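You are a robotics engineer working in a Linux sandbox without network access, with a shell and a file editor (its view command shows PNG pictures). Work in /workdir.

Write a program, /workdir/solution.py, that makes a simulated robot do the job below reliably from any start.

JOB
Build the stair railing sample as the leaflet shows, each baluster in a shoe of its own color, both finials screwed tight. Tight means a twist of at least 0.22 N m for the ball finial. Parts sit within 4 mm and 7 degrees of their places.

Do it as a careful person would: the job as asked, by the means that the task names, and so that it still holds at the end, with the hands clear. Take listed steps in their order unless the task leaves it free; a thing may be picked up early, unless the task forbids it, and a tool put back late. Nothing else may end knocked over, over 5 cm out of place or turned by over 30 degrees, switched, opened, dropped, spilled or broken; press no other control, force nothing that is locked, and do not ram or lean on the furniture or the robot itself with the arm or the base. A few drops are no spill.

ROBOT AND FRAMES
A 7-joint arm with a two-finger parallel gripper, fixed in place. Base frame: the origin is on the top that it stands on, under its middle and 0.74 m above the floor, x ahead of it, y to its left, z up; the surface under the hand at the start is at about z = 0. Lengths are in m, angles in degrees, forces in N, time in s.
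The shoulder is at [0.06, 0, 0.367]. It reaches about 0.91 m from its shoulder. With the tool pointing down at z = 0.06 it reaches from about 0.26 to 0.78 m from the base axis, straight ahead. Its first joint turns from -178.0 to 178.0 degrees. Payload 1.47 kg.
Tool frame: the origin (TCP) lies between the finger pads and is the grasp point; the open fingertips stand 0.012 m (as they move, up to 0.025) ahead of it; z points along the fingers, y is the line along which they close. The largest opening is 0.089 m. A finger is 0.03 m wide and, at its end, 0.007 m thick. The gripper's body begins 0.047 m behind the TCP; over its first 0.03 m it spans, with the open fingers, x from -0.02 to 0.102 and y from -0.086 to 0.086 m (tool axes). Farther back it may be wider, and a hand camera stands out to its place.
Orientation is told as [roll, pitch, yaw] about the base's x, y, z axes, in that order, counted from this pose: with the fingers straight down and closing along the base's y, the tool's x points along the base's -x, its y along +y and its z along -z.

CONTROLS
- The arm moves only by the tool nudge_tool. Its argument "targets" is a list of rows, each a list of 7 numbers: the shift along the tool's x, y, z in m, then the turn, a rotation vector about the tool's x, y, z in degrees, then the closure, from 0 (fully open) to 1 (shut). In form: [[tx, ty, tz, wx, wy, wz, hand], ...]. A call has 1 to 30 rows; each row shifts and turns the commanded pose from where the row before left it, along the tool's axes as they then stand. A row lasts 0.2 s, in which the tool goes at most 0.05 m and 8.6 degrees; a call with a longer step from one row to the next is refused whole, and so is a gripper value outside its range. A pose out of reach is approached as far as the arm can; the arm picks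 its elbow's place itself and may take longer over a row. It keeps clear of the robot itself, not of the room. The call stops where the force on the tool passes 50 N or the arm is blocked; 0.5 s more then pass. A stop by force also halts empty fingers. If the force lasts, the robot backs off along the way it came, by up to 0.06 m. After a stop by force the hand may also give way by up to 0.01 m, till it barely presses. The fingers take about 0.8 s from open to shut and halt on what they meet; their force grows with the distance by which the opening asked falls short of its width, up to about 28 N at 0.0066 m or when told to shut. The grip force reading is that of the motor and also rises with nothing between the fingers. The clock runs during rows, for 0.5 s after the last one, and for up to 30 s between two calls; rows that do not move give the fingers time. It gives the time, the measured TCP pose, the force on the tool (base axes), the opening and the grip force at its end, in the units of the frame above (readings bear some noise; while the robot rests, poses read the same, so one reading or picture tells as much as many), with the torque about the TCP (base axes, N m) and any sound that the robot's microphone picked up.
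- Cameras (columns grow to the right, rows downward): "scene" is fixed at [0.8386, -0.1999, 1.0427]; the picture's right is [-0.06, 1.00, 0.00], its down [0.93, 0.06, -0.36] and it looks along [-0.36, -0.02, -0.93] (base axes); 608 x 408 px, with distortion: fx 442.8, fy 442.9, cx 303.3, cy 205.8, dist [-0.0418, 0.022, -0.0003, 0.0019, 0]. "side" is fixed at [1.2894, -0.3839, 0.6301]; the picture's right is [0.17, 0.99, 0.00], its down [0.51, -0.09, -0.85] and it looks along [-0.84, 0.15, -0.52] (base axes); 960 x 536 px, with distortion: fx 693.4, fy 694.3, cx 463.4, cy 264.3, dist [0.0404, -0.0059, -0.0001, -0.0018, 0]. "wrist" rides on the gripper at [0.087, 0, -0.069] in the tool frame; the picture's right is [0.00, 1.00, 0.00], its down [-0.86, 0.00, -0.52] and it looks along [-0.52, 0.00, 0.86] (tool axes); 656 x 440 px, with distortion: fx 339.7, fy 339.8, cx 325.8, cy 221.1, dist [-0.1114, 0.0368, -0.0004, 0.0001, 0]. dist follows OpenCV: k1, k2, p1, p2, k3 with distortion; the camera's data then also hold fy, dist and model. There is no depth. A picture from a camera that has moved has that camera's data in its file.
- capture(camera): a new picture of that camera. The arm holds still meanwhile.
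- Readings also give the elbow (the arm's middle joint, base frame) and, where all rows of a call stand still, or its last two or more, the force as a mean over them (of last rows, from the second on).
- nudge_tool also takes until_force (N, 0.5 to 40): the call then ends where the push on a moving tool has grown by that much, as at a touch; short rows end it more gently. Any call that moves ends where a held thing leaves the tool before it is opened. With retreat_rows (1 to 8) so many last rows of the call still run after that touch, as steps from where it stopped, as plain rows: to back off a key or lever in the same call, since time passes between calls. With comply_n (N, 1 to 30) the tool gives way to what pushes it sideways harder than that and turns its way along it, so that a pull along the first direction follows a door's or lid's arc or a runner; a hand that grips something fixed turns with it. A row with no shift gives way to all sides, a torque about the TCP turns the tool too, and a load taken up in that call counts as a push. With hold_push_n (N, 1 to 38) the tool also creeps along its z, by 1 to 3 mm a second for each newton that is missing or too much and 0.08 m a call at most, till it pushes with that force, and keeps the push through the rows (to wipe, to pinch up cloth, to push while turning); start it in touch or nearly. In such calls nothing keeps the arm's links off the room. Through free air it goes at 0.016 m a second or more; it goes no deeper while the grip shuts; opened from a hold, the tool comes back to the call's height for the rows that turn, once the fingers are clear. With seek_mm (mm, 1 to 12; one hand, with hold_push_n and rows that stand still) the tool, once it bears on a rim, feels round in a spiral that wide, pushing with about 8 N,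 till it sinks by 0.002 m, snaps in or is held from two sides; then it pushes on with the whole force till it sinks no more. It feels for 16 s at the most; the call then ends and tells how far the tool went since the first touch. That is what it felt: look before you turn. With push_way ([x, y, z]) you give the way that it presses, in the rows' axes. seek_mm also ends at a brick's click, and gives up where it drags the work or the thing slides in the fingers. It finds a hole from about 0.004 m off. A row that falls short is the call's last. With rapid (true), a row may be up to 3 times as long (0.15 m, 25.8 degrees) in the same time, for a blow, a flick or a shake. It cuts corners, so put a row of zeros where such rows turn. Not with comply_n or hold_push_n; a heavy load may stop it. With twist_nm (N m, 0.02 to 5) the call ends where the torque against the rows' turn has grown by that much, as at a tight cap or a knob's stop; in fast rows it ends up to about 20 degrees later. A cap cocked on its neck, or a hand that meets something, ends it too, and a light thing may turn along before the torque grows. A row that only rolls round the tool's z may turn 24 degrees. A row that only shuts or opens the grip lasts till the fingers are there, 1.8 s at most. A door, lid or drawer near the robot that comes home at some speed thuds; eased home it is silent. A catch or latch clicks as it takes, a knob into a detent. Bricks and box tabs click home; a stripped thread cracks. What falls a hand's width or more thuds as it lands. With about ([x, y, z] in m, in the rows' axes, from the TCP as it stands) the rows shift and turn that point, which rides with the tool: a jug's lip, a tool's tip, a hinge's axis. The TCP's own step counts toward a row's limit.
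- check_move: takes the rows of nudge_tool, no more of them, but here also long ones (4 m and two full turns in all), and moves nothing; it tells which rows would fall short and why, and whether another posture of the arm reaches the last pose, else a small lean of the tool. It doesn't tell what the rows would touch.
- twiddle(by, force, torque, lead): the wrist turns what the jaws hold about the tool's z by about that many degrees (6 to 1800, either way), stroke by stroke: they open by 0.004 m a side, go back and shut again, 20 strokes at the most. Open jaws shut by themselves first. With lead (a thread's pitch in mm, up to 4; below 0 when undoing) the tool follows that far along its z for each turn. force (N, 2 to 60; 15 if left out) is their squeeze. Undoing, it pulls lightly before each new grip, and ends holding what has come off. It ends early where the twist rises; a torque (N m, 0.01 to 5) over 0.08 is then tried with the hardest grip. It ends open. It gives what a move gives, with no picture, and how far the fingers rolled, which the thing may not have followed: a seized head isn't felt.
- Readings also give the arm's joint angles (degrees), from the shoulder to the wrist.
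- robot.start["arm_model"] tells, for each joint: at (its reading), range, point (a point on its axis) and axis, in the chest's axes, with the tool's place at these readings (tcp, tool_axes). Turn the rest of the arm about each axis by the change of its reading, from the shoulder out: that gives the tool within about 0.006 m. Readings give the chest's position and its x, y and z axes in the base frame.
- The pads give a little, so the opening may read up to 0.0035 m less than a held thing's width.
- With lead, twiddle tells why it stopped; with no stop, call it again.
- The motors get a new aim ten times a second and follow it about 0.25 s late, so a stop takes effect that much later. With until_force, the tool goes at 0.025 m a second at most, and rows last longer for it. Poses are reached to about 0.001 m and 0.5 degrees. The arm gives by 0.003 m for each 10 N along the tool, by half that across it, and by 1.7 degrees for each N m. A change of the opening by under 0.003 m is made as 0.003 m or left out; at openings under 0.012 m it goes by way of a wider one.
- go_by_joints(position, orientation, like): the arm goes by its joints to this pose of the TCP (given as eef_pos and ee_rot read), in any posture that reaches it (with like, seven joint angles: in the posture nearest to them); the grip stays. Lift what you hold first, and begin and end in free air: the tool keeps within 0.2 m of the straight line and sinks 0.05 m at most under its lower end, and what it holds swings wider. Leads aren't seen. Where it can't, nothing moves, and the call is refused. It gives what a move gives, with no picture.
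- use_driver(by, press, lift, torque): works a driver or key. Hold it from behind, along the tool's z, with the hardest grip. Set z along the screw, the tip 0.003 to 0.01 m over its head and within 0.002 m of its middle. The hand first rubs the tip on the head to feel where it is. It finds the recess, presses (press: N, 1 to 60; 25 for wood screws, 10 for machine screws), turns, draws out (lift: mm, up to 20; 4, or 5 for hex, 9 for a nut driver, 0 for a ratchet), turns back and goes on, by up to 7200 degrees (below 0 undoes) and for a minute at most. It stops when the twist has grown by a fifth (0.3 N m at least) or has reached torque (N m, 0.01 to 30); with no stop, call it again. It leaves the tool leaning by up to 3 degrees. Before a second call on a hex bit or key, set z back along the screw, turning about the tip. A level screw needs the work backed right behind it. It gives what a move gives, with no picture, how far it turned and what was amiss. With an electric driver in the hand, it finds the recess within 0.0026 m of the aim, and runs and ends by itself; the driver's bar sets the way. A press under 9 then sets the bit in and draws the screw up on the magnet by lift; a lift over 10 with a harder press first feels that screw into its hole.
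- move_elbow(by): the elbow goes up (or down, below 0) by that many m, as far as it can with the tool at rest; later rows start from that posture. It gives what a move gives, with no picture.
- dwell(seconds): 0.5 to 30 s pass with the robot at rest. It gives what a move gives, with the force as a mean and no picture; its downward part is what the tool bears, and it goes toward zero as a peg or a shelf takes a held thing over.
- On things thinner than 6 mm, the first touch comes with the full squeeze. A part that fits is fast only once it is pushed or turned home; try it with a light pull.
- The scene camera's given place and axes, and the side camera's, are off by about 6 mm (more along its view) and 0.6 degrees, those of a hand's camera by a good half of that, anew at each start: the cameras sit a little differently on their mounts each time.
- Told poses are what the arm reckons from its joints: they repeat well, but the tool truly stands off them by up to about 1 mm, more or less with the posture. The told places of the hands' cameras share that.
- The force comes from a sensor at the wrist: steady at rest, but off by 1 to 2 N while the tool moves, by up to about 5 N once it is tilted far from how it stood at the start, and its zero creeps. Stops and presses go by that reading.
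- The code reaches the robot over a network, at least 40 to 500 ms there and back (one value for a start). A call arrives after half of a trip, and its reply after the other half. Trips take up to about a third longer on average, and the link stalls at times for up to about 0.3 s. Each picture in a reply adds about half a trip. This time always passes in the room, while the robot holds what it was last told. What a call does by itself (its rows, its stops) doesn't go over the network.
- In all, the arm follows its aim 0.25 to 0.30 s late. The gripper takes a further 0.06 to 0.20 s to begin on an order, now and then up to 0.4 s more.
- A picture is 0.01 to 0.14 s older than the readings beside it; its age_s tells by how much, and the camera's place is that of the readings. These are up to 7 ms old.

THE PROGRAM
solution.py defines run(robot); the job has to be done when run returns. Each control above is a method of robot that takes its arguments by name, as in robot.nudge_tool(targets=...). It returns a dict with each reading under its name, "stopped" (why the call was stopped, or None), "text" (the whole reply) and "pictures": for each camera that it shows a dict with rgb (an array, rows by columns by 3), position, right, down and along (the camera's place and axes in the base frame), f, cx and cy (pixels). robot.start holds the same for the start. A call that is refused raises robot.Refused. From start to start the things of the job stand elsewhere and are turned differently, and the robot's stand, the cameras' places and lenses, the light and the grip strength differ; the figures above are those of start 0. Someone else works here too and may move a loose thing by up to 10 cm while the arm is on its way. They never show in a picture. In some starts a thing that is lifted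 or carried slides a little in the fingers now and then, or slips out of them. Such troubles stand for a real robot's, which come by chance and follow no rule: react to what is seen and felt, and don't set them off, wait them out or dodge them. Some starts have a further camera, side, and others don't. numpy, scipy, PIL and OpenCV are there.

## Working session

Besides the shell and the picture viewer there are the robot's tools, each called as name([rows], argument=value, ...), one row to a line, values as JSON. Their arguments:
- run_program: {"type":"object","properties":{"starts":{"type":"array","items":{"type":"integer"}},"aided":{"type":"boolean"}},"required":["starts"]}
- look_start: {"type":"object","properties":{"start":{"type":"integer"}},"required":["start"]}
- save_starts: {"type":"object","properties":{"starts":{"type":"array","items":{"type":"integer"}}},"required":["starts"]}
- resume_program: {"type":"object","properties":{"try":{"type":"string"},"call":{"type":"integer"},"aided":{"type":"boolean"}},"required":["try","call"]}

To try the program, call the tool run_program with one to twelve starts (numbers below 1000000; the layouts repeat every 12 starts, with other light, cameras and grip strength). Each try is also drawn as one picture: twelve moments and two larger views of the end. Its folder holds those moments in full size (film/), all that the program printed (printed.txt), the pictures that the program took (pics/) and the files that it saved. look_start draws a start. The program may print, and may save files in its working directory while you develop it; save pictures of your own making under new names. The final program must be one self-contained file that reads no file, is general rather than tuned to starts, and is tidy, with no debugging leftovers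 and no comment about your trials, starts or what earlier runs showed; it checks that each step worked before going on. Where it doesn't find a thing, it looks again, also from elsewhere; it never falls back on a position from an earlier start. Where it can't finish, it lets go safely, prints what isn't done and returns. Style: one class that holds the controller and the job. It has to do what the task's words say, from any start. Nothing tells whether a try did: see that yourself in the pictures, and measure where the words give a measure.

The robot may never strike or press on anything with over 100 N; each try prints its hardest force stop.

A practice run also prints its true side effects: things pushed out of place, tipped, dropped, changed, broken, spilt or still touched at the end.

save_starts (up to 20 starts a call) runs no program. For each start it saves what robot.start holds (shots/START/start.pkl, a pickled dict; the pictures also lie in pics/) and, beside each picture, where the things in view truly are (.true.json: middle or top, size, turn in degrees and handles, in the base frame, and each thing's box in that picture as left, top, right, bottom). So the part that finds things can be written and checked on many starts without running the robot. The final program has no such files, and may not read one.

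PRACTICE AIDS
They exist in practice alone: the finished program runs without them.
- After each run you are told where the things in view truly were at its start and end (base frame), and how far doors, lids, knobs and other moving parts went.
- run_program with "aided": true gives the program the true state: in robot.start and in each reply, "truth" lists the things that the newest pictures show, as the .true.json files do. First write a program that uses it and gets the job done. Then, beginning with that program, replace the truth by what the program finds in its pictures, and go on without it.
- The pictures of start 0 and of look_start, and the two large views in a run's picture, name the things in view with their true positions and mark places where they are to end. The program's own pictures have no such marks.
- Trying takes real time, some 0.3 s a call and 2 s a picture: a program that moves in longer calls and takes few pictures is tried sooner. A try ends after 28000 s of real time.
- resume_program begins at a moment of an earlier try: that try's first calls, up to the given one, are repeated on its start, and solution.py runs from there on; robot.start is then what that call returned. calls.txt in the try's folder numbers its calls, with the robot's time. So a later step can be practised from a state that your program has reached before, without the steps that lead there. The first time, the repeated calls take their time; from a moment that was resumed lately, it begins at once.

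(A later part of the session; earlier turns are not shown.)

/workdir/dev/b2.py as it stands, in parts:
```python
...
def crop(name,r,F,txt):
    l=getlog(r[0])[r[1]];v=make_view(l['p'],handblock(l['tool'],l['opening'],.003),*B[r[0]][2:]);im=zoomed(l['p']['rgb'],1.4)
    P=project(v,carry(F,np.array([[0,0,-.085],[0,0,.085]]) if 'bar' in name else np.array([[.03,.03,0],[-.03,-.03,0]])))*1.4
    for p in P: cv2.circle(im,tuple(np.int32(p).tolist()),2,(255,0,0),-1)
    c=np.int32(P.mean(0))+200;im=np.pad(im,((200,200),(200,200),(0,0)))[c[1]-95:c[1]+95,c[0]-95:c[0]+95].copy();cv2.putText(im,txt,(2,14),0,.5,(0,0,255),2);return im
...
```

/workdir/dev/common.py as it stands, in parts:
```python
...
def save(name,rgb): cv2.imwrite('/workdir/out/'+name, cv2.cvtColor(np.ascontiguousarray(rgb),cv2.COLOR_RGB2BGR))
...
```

run_program(starts=[126,127,128,129,130,131])

```text
start 126: the program ran to its end; ended at 1668 s after 755 calls; force stops 0; side effects: none; picture: runs/050_start126/film.png
truly, at the start (base frame, m): black baluster shoe middle [0.173, 0.105, 0.01], turned 140.0 degrees; black twisted baluster middle [0.632, -0.387, 0.018], turned 134.0 degrees; gold baluster shoe middle [0.434, 0.1, 0.01], turned 33.0 degrees; gold knuckle baluster middle [0.669, -0.425, 0.018], turned 134.0 degrees; silver baluster shoe middle [0.462, -0.017, 0.01], turned 3.0 degrees; silver twisted baluster middle [0.705, -0.462, 0.018], turned 134.0 degrees; copper baluster shoe middle [0.523, 0.026, 0.01], turned 62.0 degrees; copper knuckle baluster middle [0.596, -0.35, 0.018], turned 134.0 degrees; oak handrail middle [0.401, -0.243, 0.014], turned -40.0 degrees; ball finial middle [0.313, 0.043, 0.018], turned -146.0 degrees; ball finial middle [0.4, 0.156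, 0.018], turned -143.0 degrees; stair tread middle [0.442, -0.153, 0.098], turned 139.0 degrees
truly, at the end (base frame, m): black baluster shoe middle [0.505, -0.208, 0.037], turned -130.0 degrees; black twisted baluster middle [0.506, -0.208, 0.088], turned 139.0 degrees; gold baluster shoe middle [0.463, -0.172, 0.037], turned 49.0 degrees; gold knuckle baluster middle [0.463, -0.172, 0.088], turned 139.0 degrees; silver baluster shoe middle [0.42, -0.135, 0.037], turned -41.0 degrees; silver twisted baluster middle [0.42, -0.135, 0.088], turned 139.0 degrees; copper baluster shoe middle [0.378, -0.098, 0.037], turned 50.0 degrees; copper knuckle baluster middle [0.378, -0.098, 0.088], turned 140.0 degrees; oak handrail middle [0.441, -0.154, 0.17], turned -41.0 degrees; ball finial middle [0.334, -0.061, 0.208], turned 98.0 degrees; ball finial middle [0.55, -0.246, 0.208], turned 39.0 degrees; stair tread middle [0.442, -0.153, 0.098], turned 139.0 degrees
Trouble: the rail is not where it was.
The railing is built.

start 127: the program ran to its end; ended at 2153 s after 1036 calls; force stops 0; side effects: none; picture: runs/050_start127/film.png
truly, at the start (base frame, m): black baluster shoe middle [0.24, 0.14, 0.01], turned 10.0 degrees; black twisted baluster middle [0.617, -0.476, 0.018], turned 156.0 degrees; gold baluster shoe middle [0.307, -0.035, 0.01], turned 158.0 degrees; gold knuckle baluster middle [0.664, -0.497, 0.018], turned 156.0 degrees; silver baluster shoe middle [0.406, 0.013, 0.01], turned -26.0 degrees; silver twisted baluster middle [0.712, -0.519, 0.018], turned 156.0 degrees; copper baluster shoe middle [0.175, -0.073, 0.01], turned -97.0 degrees; copper knuckle baluster middle [0.569, -0.455, 0.018], turned 156.0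 degrees; oak handrail middle [0.566, -0.198, 0.014], turned -43.0 degrees; ball finial middle [0.286, 0.047, 0.018], turned 169.0 degrees; ball finial middle [0.116, -0.215, 0.018], turned 89.0 degrees
truly, at the end (base frame, m): black baluster shoe middle [0.451, -0.318, 0.037], turned 45.0 degrees; black twisted baluster middle [0.452, -0.318, 0.088], turned -45.0 degrees; gold baluster shoe middle [0.412, -0.278, 0.037], turned 135.0 degrees; gold knuckle baluster middle [0.412, -0.278, 0.088], turned -45.0 degrees; silver baluster shoe middle [0.373, -0.238, 0.037], turned -45.0 degrees; silver twisted baluster middle [0.373, -0.238, 0.088], turned -45.0 degrees; copper baluster shoe middle [0.333, -0.199, 0.037], turned -135.0 degrees; copper knuckle baluster middle [0.333, -0.199, 0.088], turned 134.0 degrees; oak handrail middle [0.392, -0.258, 0.17], turned -45.0 degrees; ball finial middle [0.493, -0.359, 0.208], turned -10.0 degrees; ball finial middle [0.293, -0.157, 0.208], turned -113.0 degrees; stair tread middle [0.393, -0.258, 0.098], turned 135.0 degrees
Trouble: the fingers did not close on the black shoe.
Trouble: the arm was stopped while lifting the gold shoe.
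Trouble: the arm was stopped on its way.
Trouble: the arm was stopped on its way.
The railing is built.

start 128: the program ran to its end; ended at 1422 s after 717 calls; force stops 0; side effects: none; picture: runs/050_start128/film.png
truly, at the start (base frame, m): black baluster shoe middle [0.04, 0.3, 0.01], turned -37.0 degrees; black twisted baluster middle [0.733, 0.23, 0.018], turned 176.0 degrees; gold baluster shoe middle [0.294, 0.325, 0.01], turned 67.0 degrees; gold knuckle baluster middle [0.785, 0.227, 0.018], turned 176.0 degrees; silver baluster shoe middle [0.201, 0.198, 0.01], turned 8.0 degrees; silver twisted baluster middle [0.837, 0.224, 0.018], turned 176.0 degrees; copper baluster shoe middle [0.103, 0.281, 0.01], turned -107.0 degrees; copper knuckle baluster middle [0.682, 0.234, 0.018], turned 176.0 degrees; oak handrail middle [0.517, 0.349, 0.014], turned 2.0 degrees; ball finial middle [0.151, 0.182, 0.018], turned -79.0 degrees; ball finial middle [0.38, -0.041, 0.018], turned 104.0 degrees
truly, at the end (base frame, m): 
The railing is built.

start 129: the program ran to its end; ended at 1648 s after 762 calls; force stops 0; side effects: none; picture: runs/050_start129/film.png
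truly, at the start (base frame, m): black baluster shoe middle [0.345, -0.042, 0.01], turned 66.0 degrees; black twisted baluster middle [0.14, -0.666, 0.018], turned 92.0 degrees; gold baluster shoe middle [0.238, -0.116, 0.01], turned 42.0 degrees; gold knuckle baluster middle [0.141, -0.717, 0.018], turned 92.0 degrees; silver baluster shoe middle [0.327, -0.226, 0.01], turned 173.0 degrees; silver twisted baluster middle [0.143, -0.769, 0.018], turned 92.0 degrees; copper baluster shoe middle [0.387, -0.167, 0.01], turned -80.0 degrees; copper knuckle baluster middle [0.139, -0.614, 0.018], turned 92.0 degrees; oak handrail middle [0.401, -0.498, 0.014], turned -100.0 degrees; ball finial middle [0.041, -0.326, 0.018], turned 45.0 degrees; ball finial middle [0.18, 0.09, 0.018], turned 88.0 degrees; stair tread middle [0.19, -0.341, 0.098], turned 94.0 degrees; railing leaflet middle [-0.086, -0.663, 0.133], turned 95.0 degrees; baluster rest middle [0.141, -0.691, 0.006], turned 92.0 degrees
truly, at the end (base frame, m): black baluster shoe middle [0.196, -0.425, 0.037], turned -176.0 degrees; black twisted baluster middle [0.196, -0.425, 0.088], turned -86.0 degrees; gold baluster shoe middle [0.192, -0.369, 0.037], turned 4.0 degrees; gold knuckle baluster middle [0.192, -0.369, 0.088], turned 94.0 degrees; silver baluster shoe middle [0.188, -0.313, 0.037], turned -176.0 degrees; silver twisted baluster middle [0.188, -0.313, 0.088], turned 94.0 degrees; copper baluster shoe middle [0.184, -0.257, 0.037], turned -86.0 degrees; copper knuckle baluster middle [0.184, -0.257, 0.088], turned 94.0 degrees; oak handrail middle [0.19, -0.34, 0.17], turned -86.0 degrees; ball finial middle [0.18, -0.199, 0.208], turned -81.0 degrees; ball finial middle [0.2, -0.483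, 0.208], turned -95.0 degrees; stair tread middle [0.19, -0.341, 0.098], turned 94.0 degrees
The railing is built.

start 130: the program ran to its end; ended at 1629 s after 833 calls; force stops 0; side effects: none; picture: runs/050_start130/film.png
truly, at the start (base frame, m): black baluster shoe middle [0.296, -0.251, 0.01], turned -6.0 degrees; black twisted baluster middle [-0.139, -0.448, 0.018], turned 12.0 degrees; gold baluster shoe middle [0.375, -0.049, 0.01], turned -101.0 degrees; gold knuckle baluster middle [-0.19, -0.459, 0.018], turned 12.0 degrees; silver baluster shoe middle [0.288, 0.078, 0.01], turned -78.0 degrees; silver twisted baluster middle [-0.241, -0.47, 0.018], turned 12.0 degrees; copper baluster shoe middle [0.379, -0.14, 0.01], turned -27.0 degrees; copper knuckle baluster middle [-0.089, -0.437, 0.018], turned 12.0 degrees; oak handrail middle [0.163, -0.291, 0.014], turned 51.0 degrees; ball finial middle [0.182, 0.061, 0.018], turned -90.0 degrees; ball finial middle [0.367, 0.055, 0.018], turned -147.0 degrees
truly, at the end (base frame, m): black baluster shoe middle [0.051, -0.242, 0.037], turned 31.0 degrees; black twisted baluster middle [0.051, -0.242, 0.088], turned -149.0 degrees; gold baluster shoe middle [0.099, -0.214, 0.037], turned -149.0 degrees; gold knuckle baluster middle [0.099, -0.214, 0.088], turned -149.0 degrees; silver baluster shoe middle [0.146, -0.184, 0.037], turned -149.0 degrees; silver twisted baluster middle [0.146, -0.184, 0.088], turned -149.0 degrees; copper baluster shoe middle [0.195, -0.156, 0.037], turned -149.0 degrees; copper knuckle baluster middle [0.195, -0.156, 0.088], turned -149.0 degrees; oak handrail middle [0.123, -0.2, 0.17], turned 31.0 degrees; ball finial middle [0.244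, -0.125, 0.208], turned 110.0 degrees; ball finial middle [0.001, -0.272, 0.208], turned 98.0 degrees; stair tread middle [0.123, -0.199, 0.098], turned 31.0 degrees
Trouble: the arm was stopped on its way.
The railing is built.

start 131: the program ran to its end; ended at 1567 s after 815 calls; force stops 0; side effects: none; picture: runs/050_start131/film.png
truly, at the start (base frame, m): black baluster shoe middle [-0.006, 0.261, 0.01], turned 25.0 degrees; black twisted baluster middle [0.744, 0.272, 0.018], turned 150.0 degrees; gold baluster shoe middle [0.207, 0.129, 0.01], turned 117.0 degrees; gold knuckle baluster middle [0.789, 0.246, 0.018], turned 150.0 degrees; silver baluster shoe middle [0.373, 0.411, 0.01], turned 59.0 degrees; silver twisted baluster middle [0.834, 0.221, 0.018], turned 150.0 degrees; copper baluster shoe middle [0.182, 0.297, 0.01], turned -117.0 degrees; copper knuckle baluster middle [0.699, 0.298, 0.018], turned 150.0 degrees; oak handrail middle [0.386, 0.349, 0.014], turned -175.0 degrees; ball finial middle [0.089, 0.373, 0.018], turned 151.0 degrees; ball finial middle [0.197, 0.229, 0.018], turned -105.0 degrees; stair tread middle [0.436, 0.205, 0.098], turned -175.0 degrees
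truly, at the end (base frame, m): 
Trouble: the hand met something on its way to the black bar.
The railing is built.
```

```bash
cd /workdir; python3 -c "
from PIL import Image, ImageDraw
import numpy as np, glob, os
rows=[]
for r in ('049_start123','050_start128','050_start131'):
    ps=sorted(glob.glob(f'runs/{r}/pics/*_wrist.png'),key=lambda p:int(os.path.basename(p).split('_')[0]))[-3:]
    ims=[]
    for p in ps:
        im=Image.open(p).convert('RGB').resize((600,400)); ImageDraw.Draw(im).text((5,5),r+' '+os.path.basename(p),fill=(255,255,0)); ims.append(np.array(im))
    rows.append(np.hstack(ims))
Image.fromarray(np.vstack(rows)).save('out/a.png')
ims=[np.array(Image.open(f'runs/050_start{s}/film.png').convert('RGB')) for s in (128,131)]
Image.fromarray(np.vstack([i[600:] for i in ims])).save('out/b.png')
"; cat dev/mont.py; cat dev/mont2.py; for r in 049_start121 050_start127 050_start130 050_start131; do echo $r; ls runs/$r/pics/*.png | wc -l; awk 'NF>4' runs/$r/calls.txt | head; done
```

```text
from w import *
import sys,glob
# mont.py RUN num...  (montage of the run's pictures)
run=sys.argv[1];ims=[]
for a in sys.argv[2:]:
    f=glob.glob(f'/workdir/runs/{run}/pics/{int(a):03d}_wrist.png')[0];im=cv2.resize(gam(cv2.imread(f)[...,::-1],.75),(492,330),interpolation=cv2.INTER_AREA);im=np.ascontiguousarray(im);cv2.putText(im,a,(5,20),0,.7,(255,255,0),2);ims.append(im)
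while len(ims)%3 and len(ims)>3: ims.append(ims[0]*0)
save('a.png',np.vstack([np.hstack(ims[i:i+3]) for i in range(0,len(ims),3)]))
from w import *
import sys,glob
ims=[]
for a in sys.argv[2:]:
    s,k=a.split(':');f=f'/workdir/runs/{sys.argv[1]}_start{s}/pics/{int(k):03d}_wrist.png';im=cv2.resize(gam(cv2.imread(f)[...,::-1],.75),(492,330),interpolation=cv2.INTER_AREA);im=np.ascontiguousarray(im);cv2.putText(im,a,(5,20),0,.7,(255,255,0),2);ims.append(im)
while len(ims)%3 and len(ims)>3: ims.append(ims[0]*0)
save('a.png',np.vstack([np.hstack(ims[i:i+3]) for i in range(0,len(ims),3)]))
049_start121
180
050_start127
161
050_start130
123
050_start131
128
```

View /workdir/out/a.png

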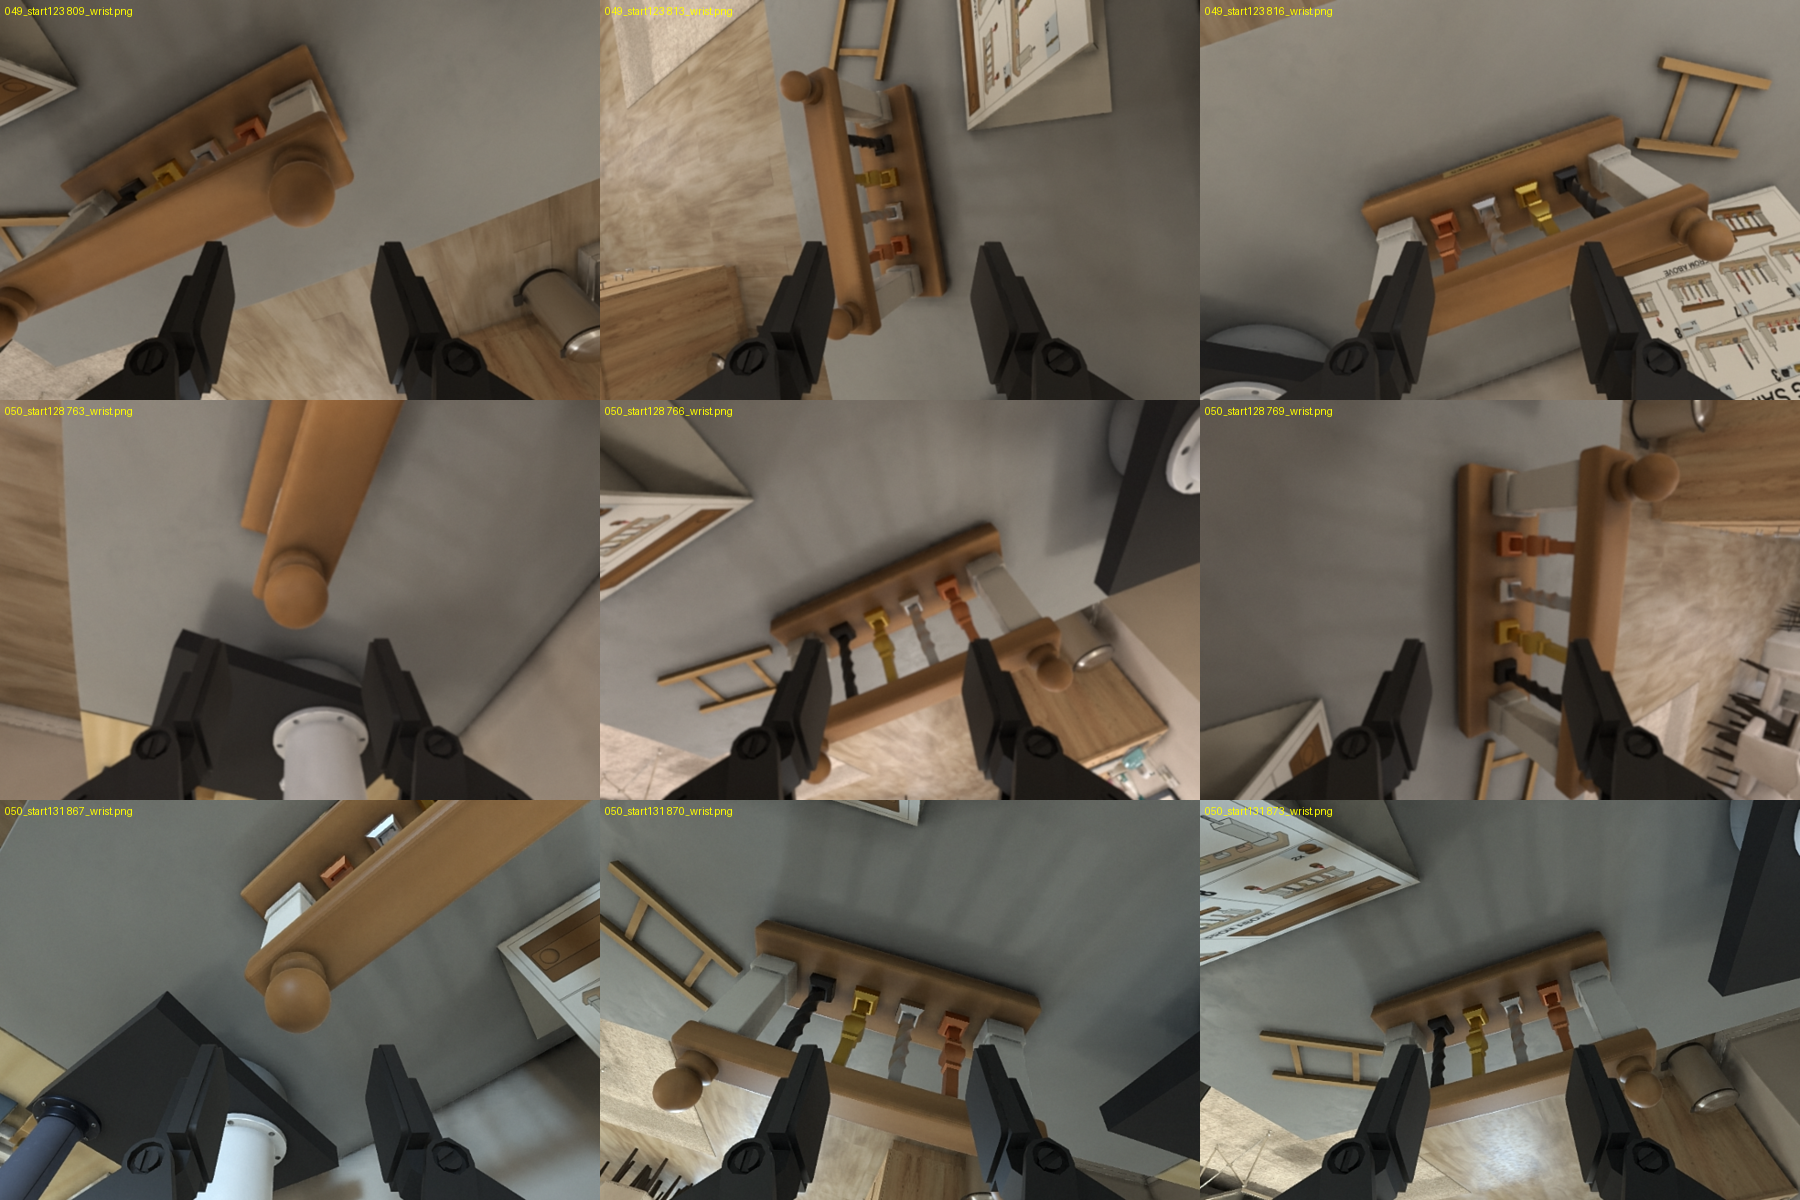

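View /workdir/out/b.png

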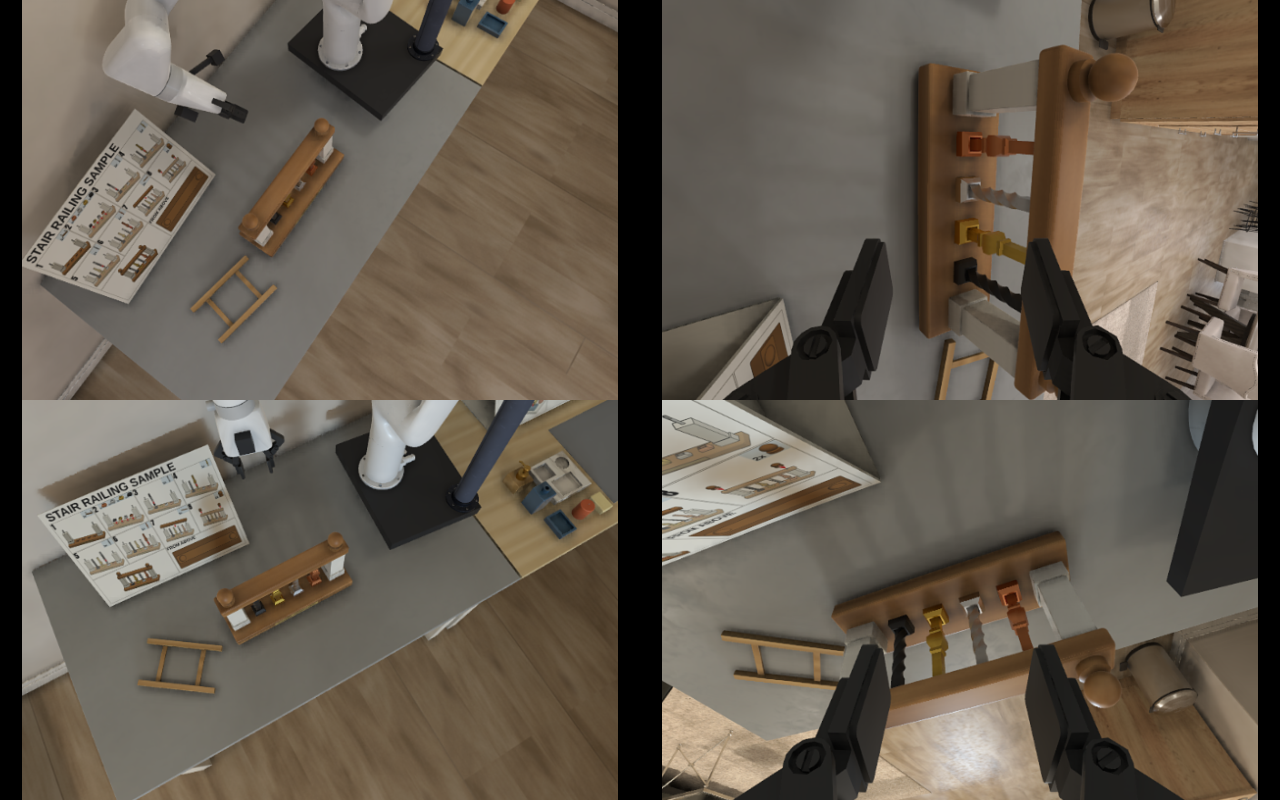

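```bash
cd /workdir; python3 -c "
from PIL import Image, ImageDraw
import numpy as np, glob, os
for r,o in (('049_start121','a'),('050_start127','b'),('050_start130','c')):
    ps=sorted(glob.glob(f'runs/{r}/pics/*_wrist.png'),key=lambda p:int(os.path.basename(p).split('_')[0]))[8:]
    ims=[]
    for p in ps:
        im=Image.open(p).convert('RGB').crop((100,60,556,400)).resize((152,113)).point(lambda v:int(255*(v/255)**.7)); ImageDraw.Draw(im).text((2,2),os.path.basename(p).split('_')[0],fill=(255,255,0)); ims.append(np.array(im))
    while len(ims)%13: ims.append(ims[0]*0)
    Image.fromarray(np.vstack([np.hstack(ims[i:i+13]) for i in range(0,len(ims),13)])).save(f'out/{o}.png')
"; grep -n "twiddle" -B14 -A16 solution.py | sed -n 1,90p; grep -n "met something" -B8 -A2 solution.py
```

```text
2087-        before, seeks = np.inf, [] if name in BARS else [4, 6, 4]
2088-        while not self.slipped():
2089-            short = self.tool[2, 3] - height
2090-            if short < SEATS[kind_of(name)][1]:
2091-                return short
2092-            if short < before - 0.001:
2093-                self.press(8, 6)
2094-            elif seeks:
2095-                self.press(8, 2, seek_mm=seeks.pop())
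2096-            else:
2097-                break
2098-            before = short
2099-        raise RuntimeError(f"the {name} did not go into its place")
2100-
2101:    def twiddle(self, degrees):
2102-        """Turns the finial between the fingers. Returns how far down its thread that took it, and why it ended."""
2103:        reply = self.robot.twiddle(by=degrees, force=15, torque=TIGHT, lead=float(np.sign(degrees) * 1000 * LEAD))
2104-        stopped = self.note(reply)
2105-        self.closure = 1 - self.opening / FULL_OPENING
2106-        return LEAD * reply["fingers rolled"] / 360, stopped or ""
2107-
2108-    def screw(self, height):
2109-        """Turns the held finial down its stud by about this height, till it is tight."""
2110-        name, self.held = self.held, None
2111-        for _ in range(4):
2112:            sunk, stopped = self.twiddle(1080)
2113-            height -= sunk
2114-            if stopped:
2115-                break
2116-        if "twist" in stopped and height > 0.003:
2117:            self.twiddle(-360)
2118-        self.held = name
2119-        if "twist" not in stopped or height > 0.003:
2120-            self.let_go(shift(z=max(height, 0)) @ self.things["tread"] @ PLACES[name])
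2121-            raise RuntimeError(f"the {name} is not screwed home yet")
2122-
2123-    def verify(self, name):
2124-        """Makes sure, if need be from several sides, that a part sits in its place."""
2125-        views, sitting = [], False
2126-        for attempt in range(5):
2127-            target = "tread" if sitting else name
2128-            views.append(self.look_at(target, self.things[target], views) if attempt else self.capture())
2129-            tracked = self.confirm("tread")
2130-            score, share, frame = self.refit(name, self.things[name], CLOSE_BY)
2131-            distance, angle = gap(self.things[name], frame)
2132-            sitting = sitting or score > SEEN and share > 0.3 and distance < 0.005 and angle < 7
2133-            if sitting and (tracked or name in SHOES):
1571-                (empty_path(tools), hand_spheres(width + (PLAY if taking else LETTING_GO)), 0),
1572-                (loaded[:, :, 1:], hand_spheres(width), 0),
1573-                (loaded[:, :, 1:] @ inv(grips)[:, None], thing_spheres(kind, np.eye(4)), 0.009 * taking)):
1574-            free = room > ROOM
1575-            room[free] = np.minimum(room[free], clearance(paths[free], spheres, solids, 0.02).min(1) + allowance)
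1576-        return np.where(room > ROOM, 0.004 / np.maximum(room, ROOM), np.inf) + self.bumpiness(tools)
1577-
1578-    def bumpiness(self, tools):
1579:        """A cost for tool poses like those at which the fingers have met something before."""
1580-        return sum(2 * (norm(tools[..., :3, 3] - bump[:3, 3], axis=-1) < 0.02)
1581-                   * (np.abs(tools[..., :3, 1] @ bump[:3, 1]) > 0.9) for bump in self.bumps)
--
1666-        self.glide(self.things[name] @ grip @ shift(z=-0.06))
1667-        self.capture()
1668-        self.confirm(name)
1669-        goal = self.things[name] @ grip
1670-        self.settle(goal @ shift(z=-0.025))
1671-        if self.glide(goal, pace=0.005, until_force=6) and gap(self.tool, goal)[0] > 0.0015:
1672-            self.bumps.append(goal)
1673-            self.lose_around(name, self.tool[:3, 3])
1674:            raise RuntimeError(f"the hand met something on its way to the {name}")
1675-        self.nudge([STILL])
1676-
```

View /workdir/out/a.png

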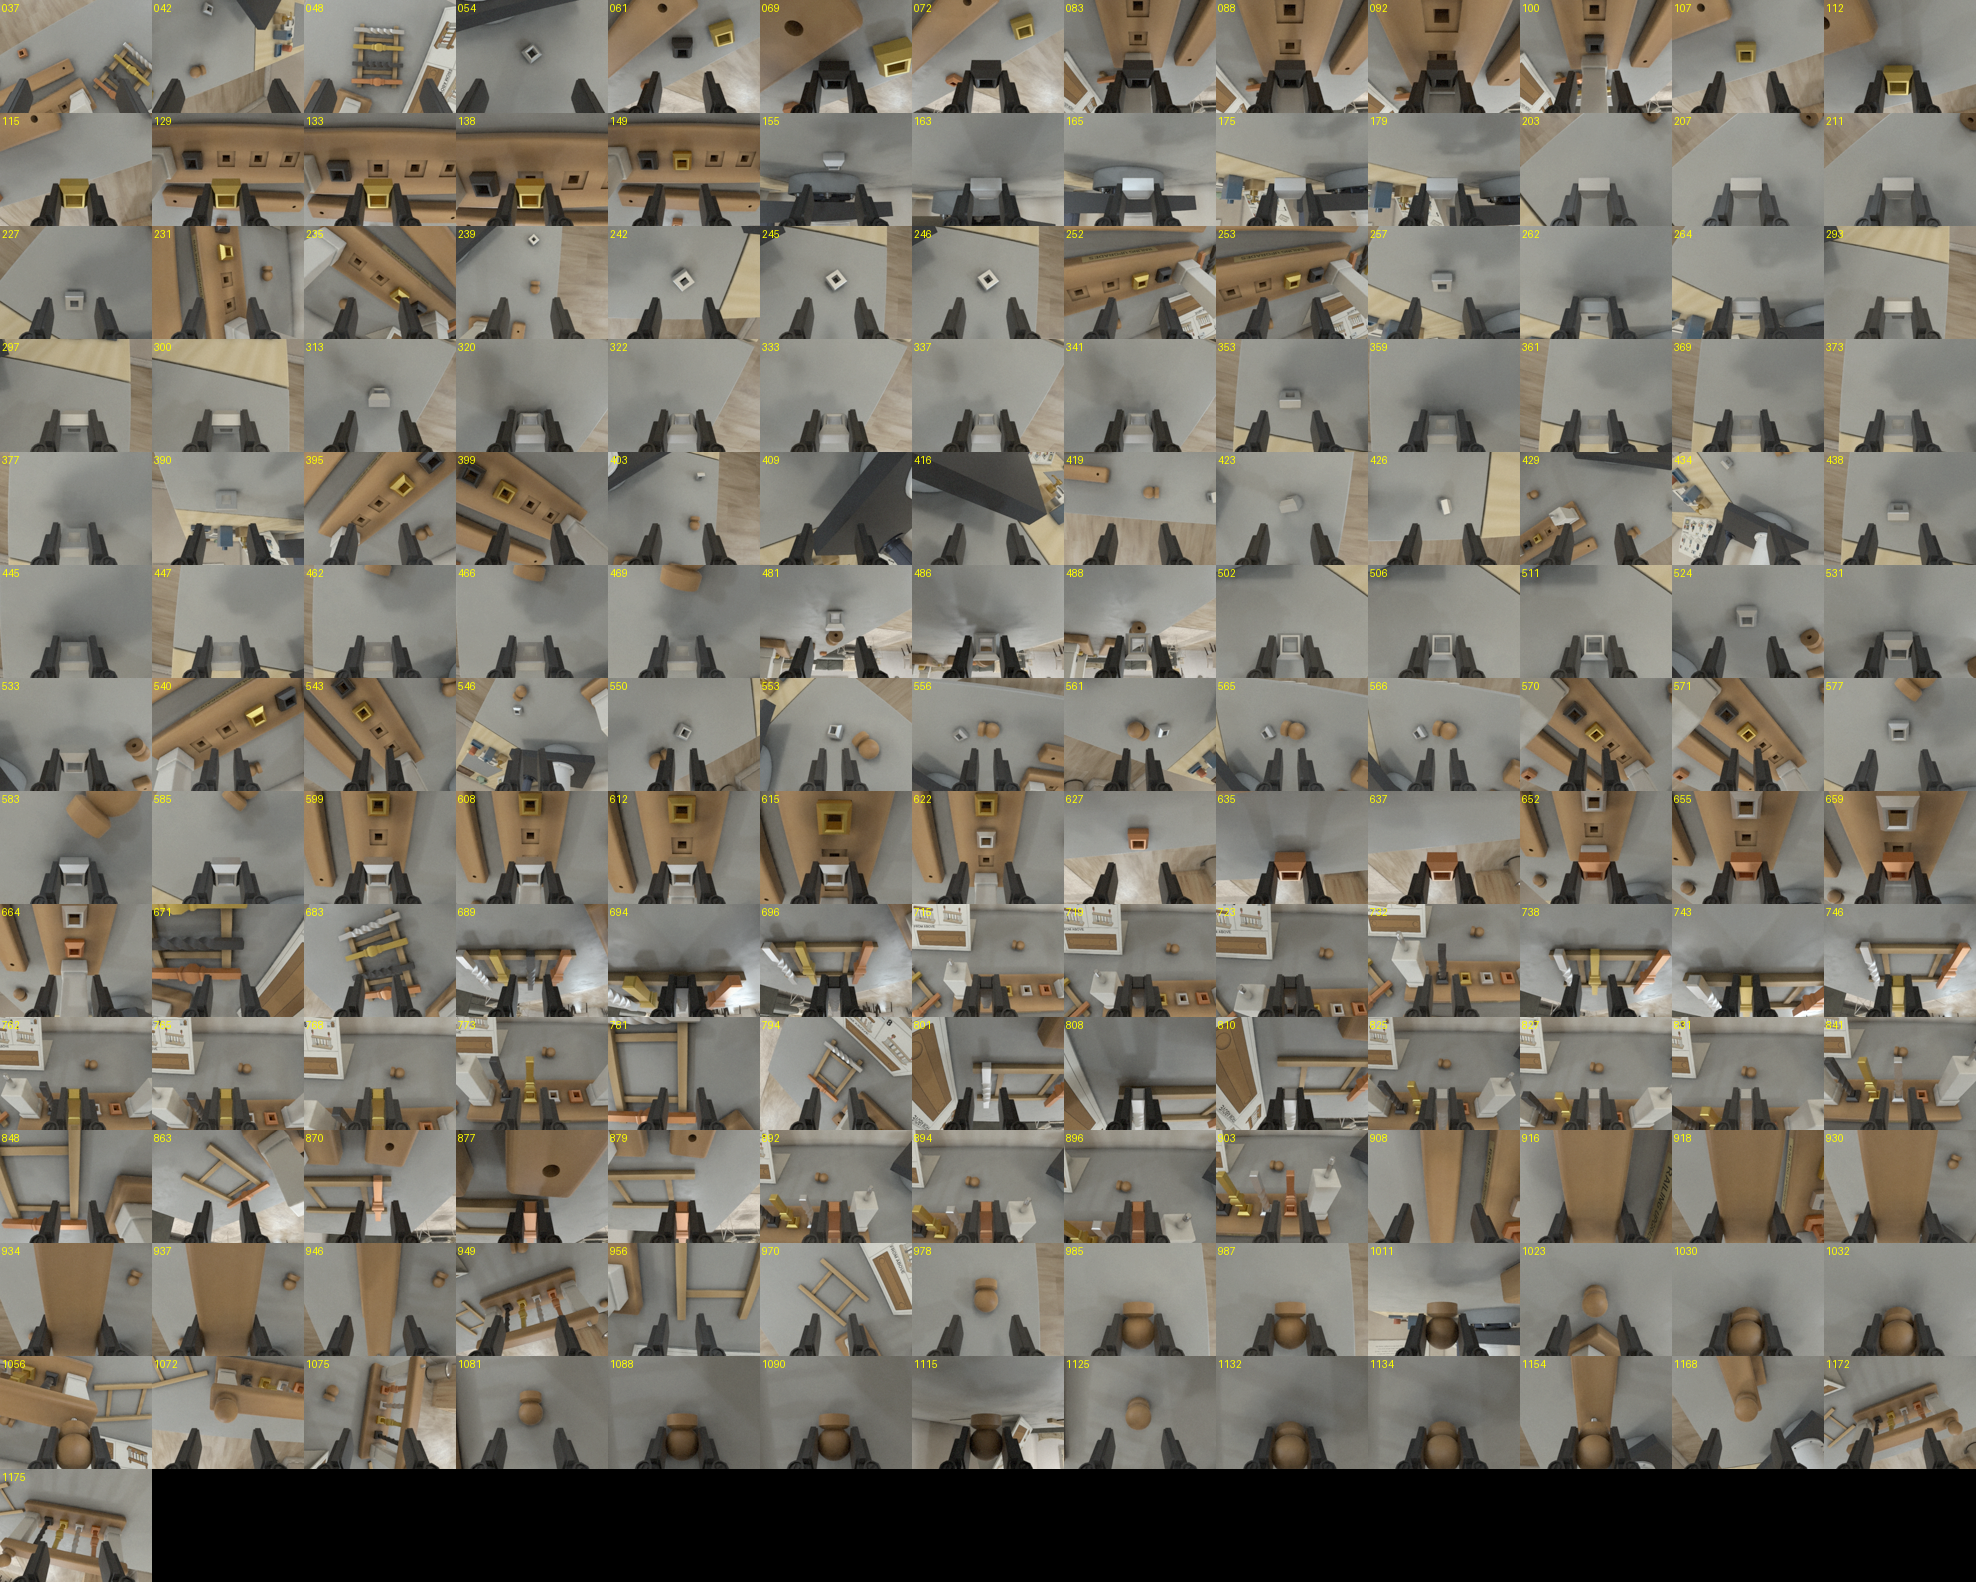

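View /workdir/out/b.png

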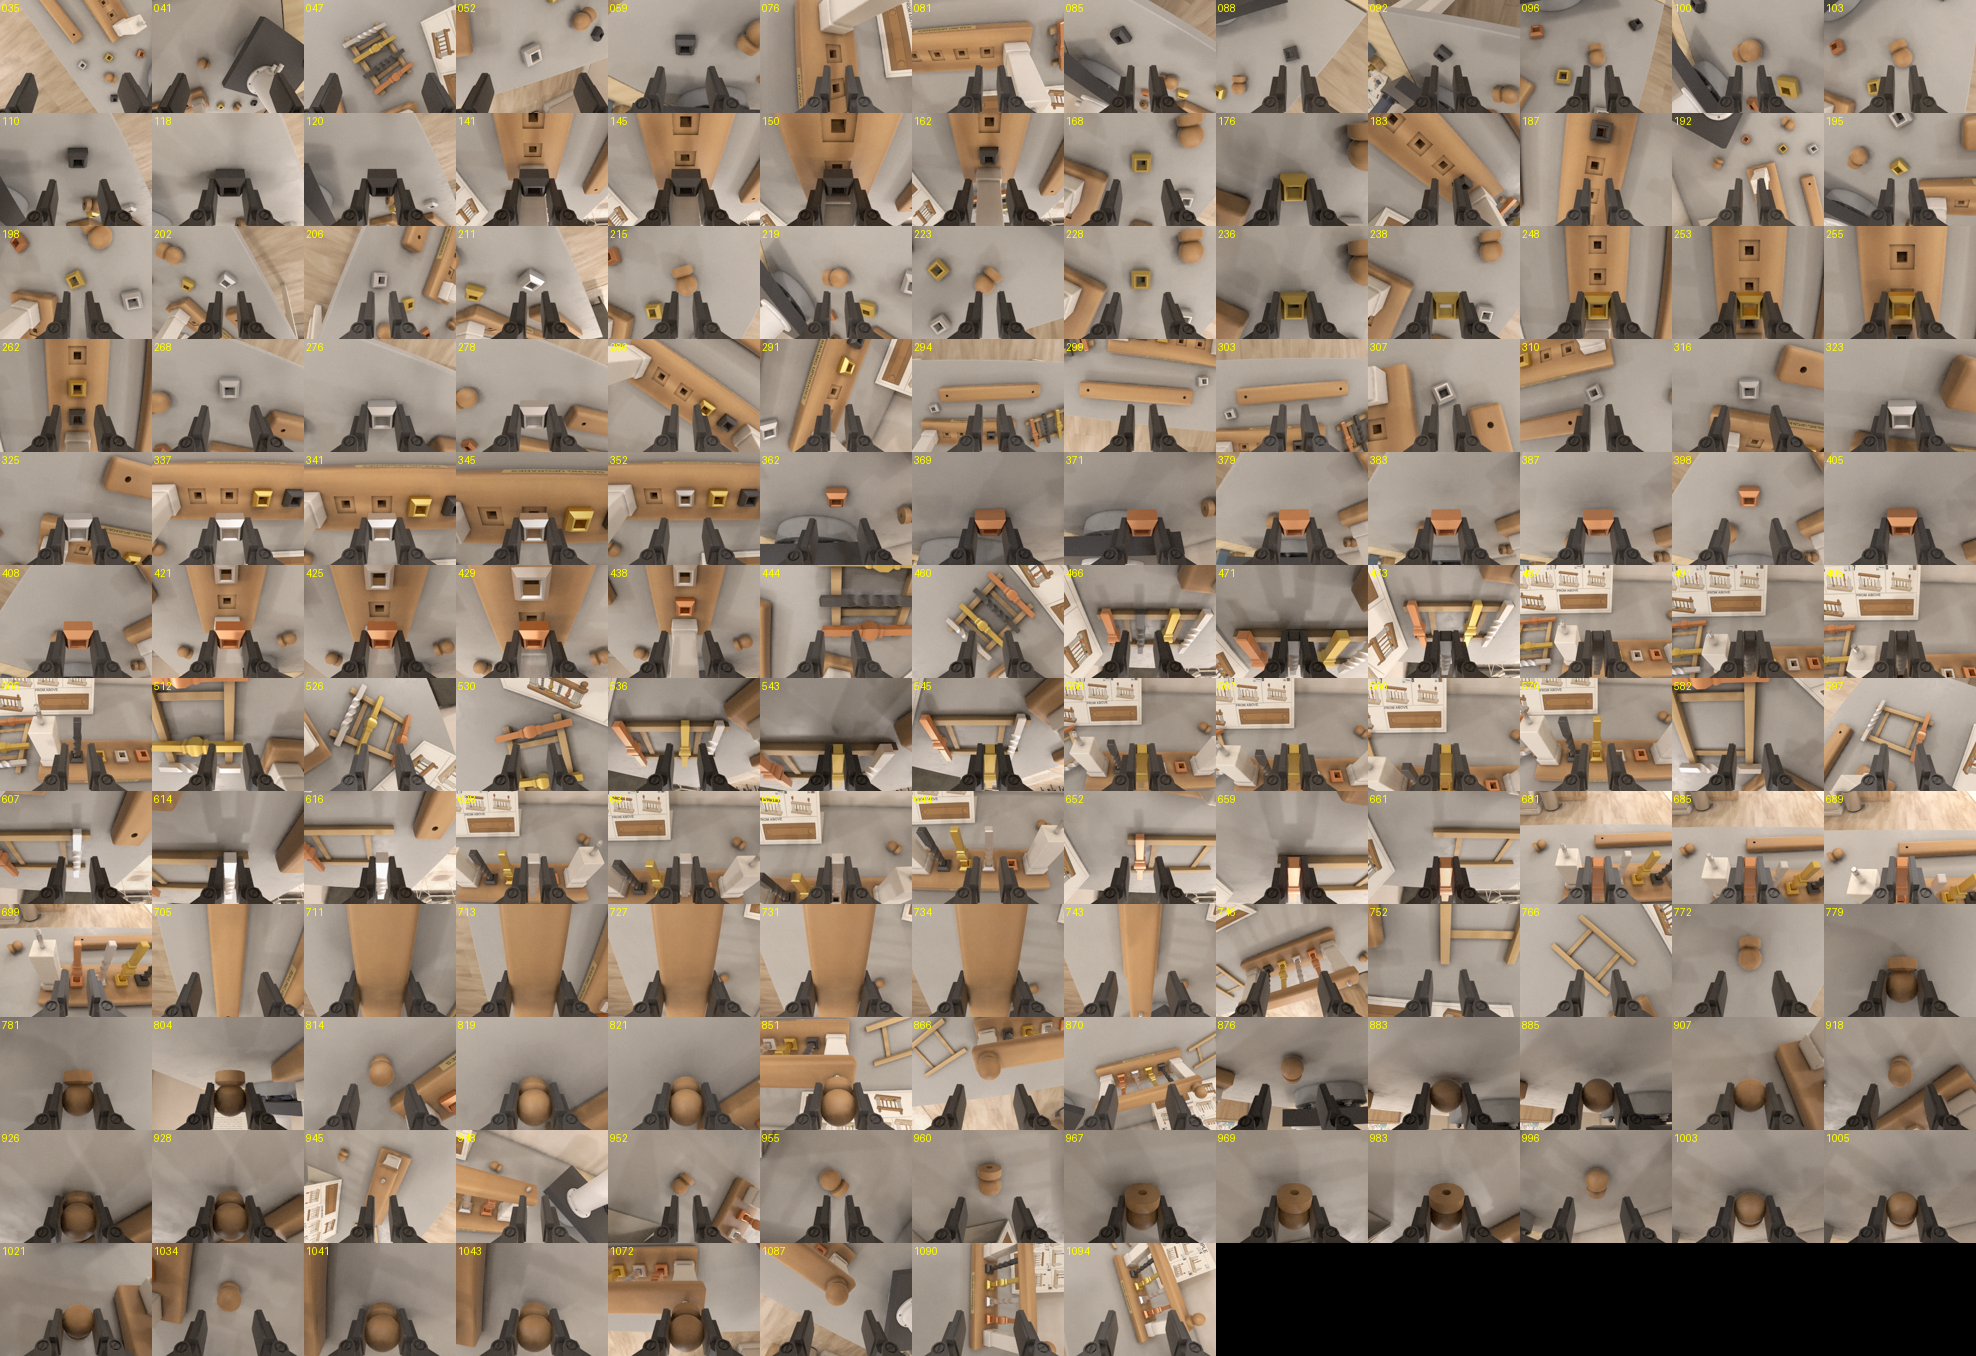

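View /workdir/out/c.png

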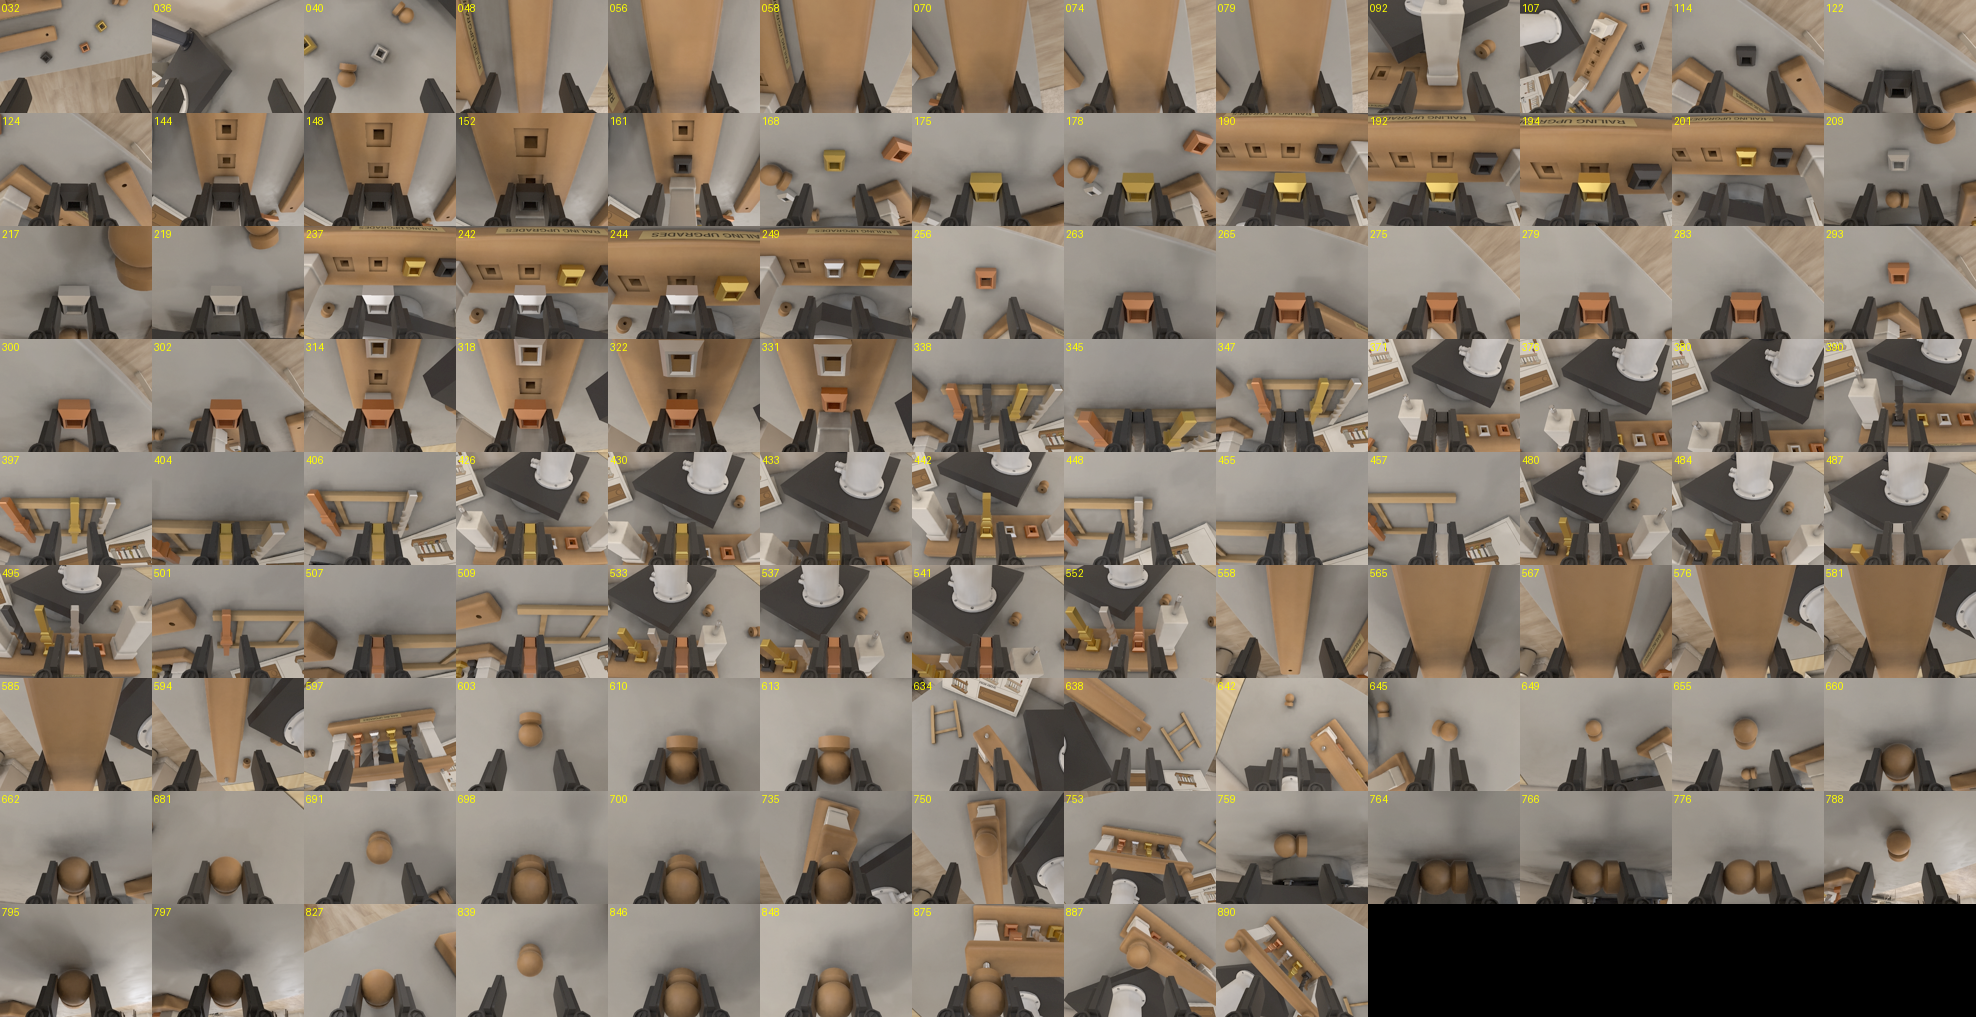

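```bash
cd /workdir; cmp solution.py runs/050_start131/solution.py && cmp solution.py runs/049_start120/solution.py && echo "same as tested"; grep -nE "^(import|from|class|def run|TIGHT)" solution.py; grep -nE "open\(|truth|imread|imwrite|pickle|np\.(load|save)" solution.py; grep -n "TIGHT" solution.py
```

```text
same as tested
6:from types import SimpleNamespace
8:import cv2
9:import numpy as np
10:from numpy.linalg import inv, norm
11:from scipy.optimize import least_squares
12:from scipy.spatial.transform import Rotation
1167:TIGHT = 0.33                           # N m, well above the twist that the job asks for
1180:class RailingBuilder:
2249:def run(robot):
1167:TIGHT = 0.33                           # N m, well above the twist that the job asks for
2103:        reply = self.robot.twiddle(by=degrees, force=15, torque=TIGHT, lead=float(np.sign(degrees) * 1000 * LEAD))
```

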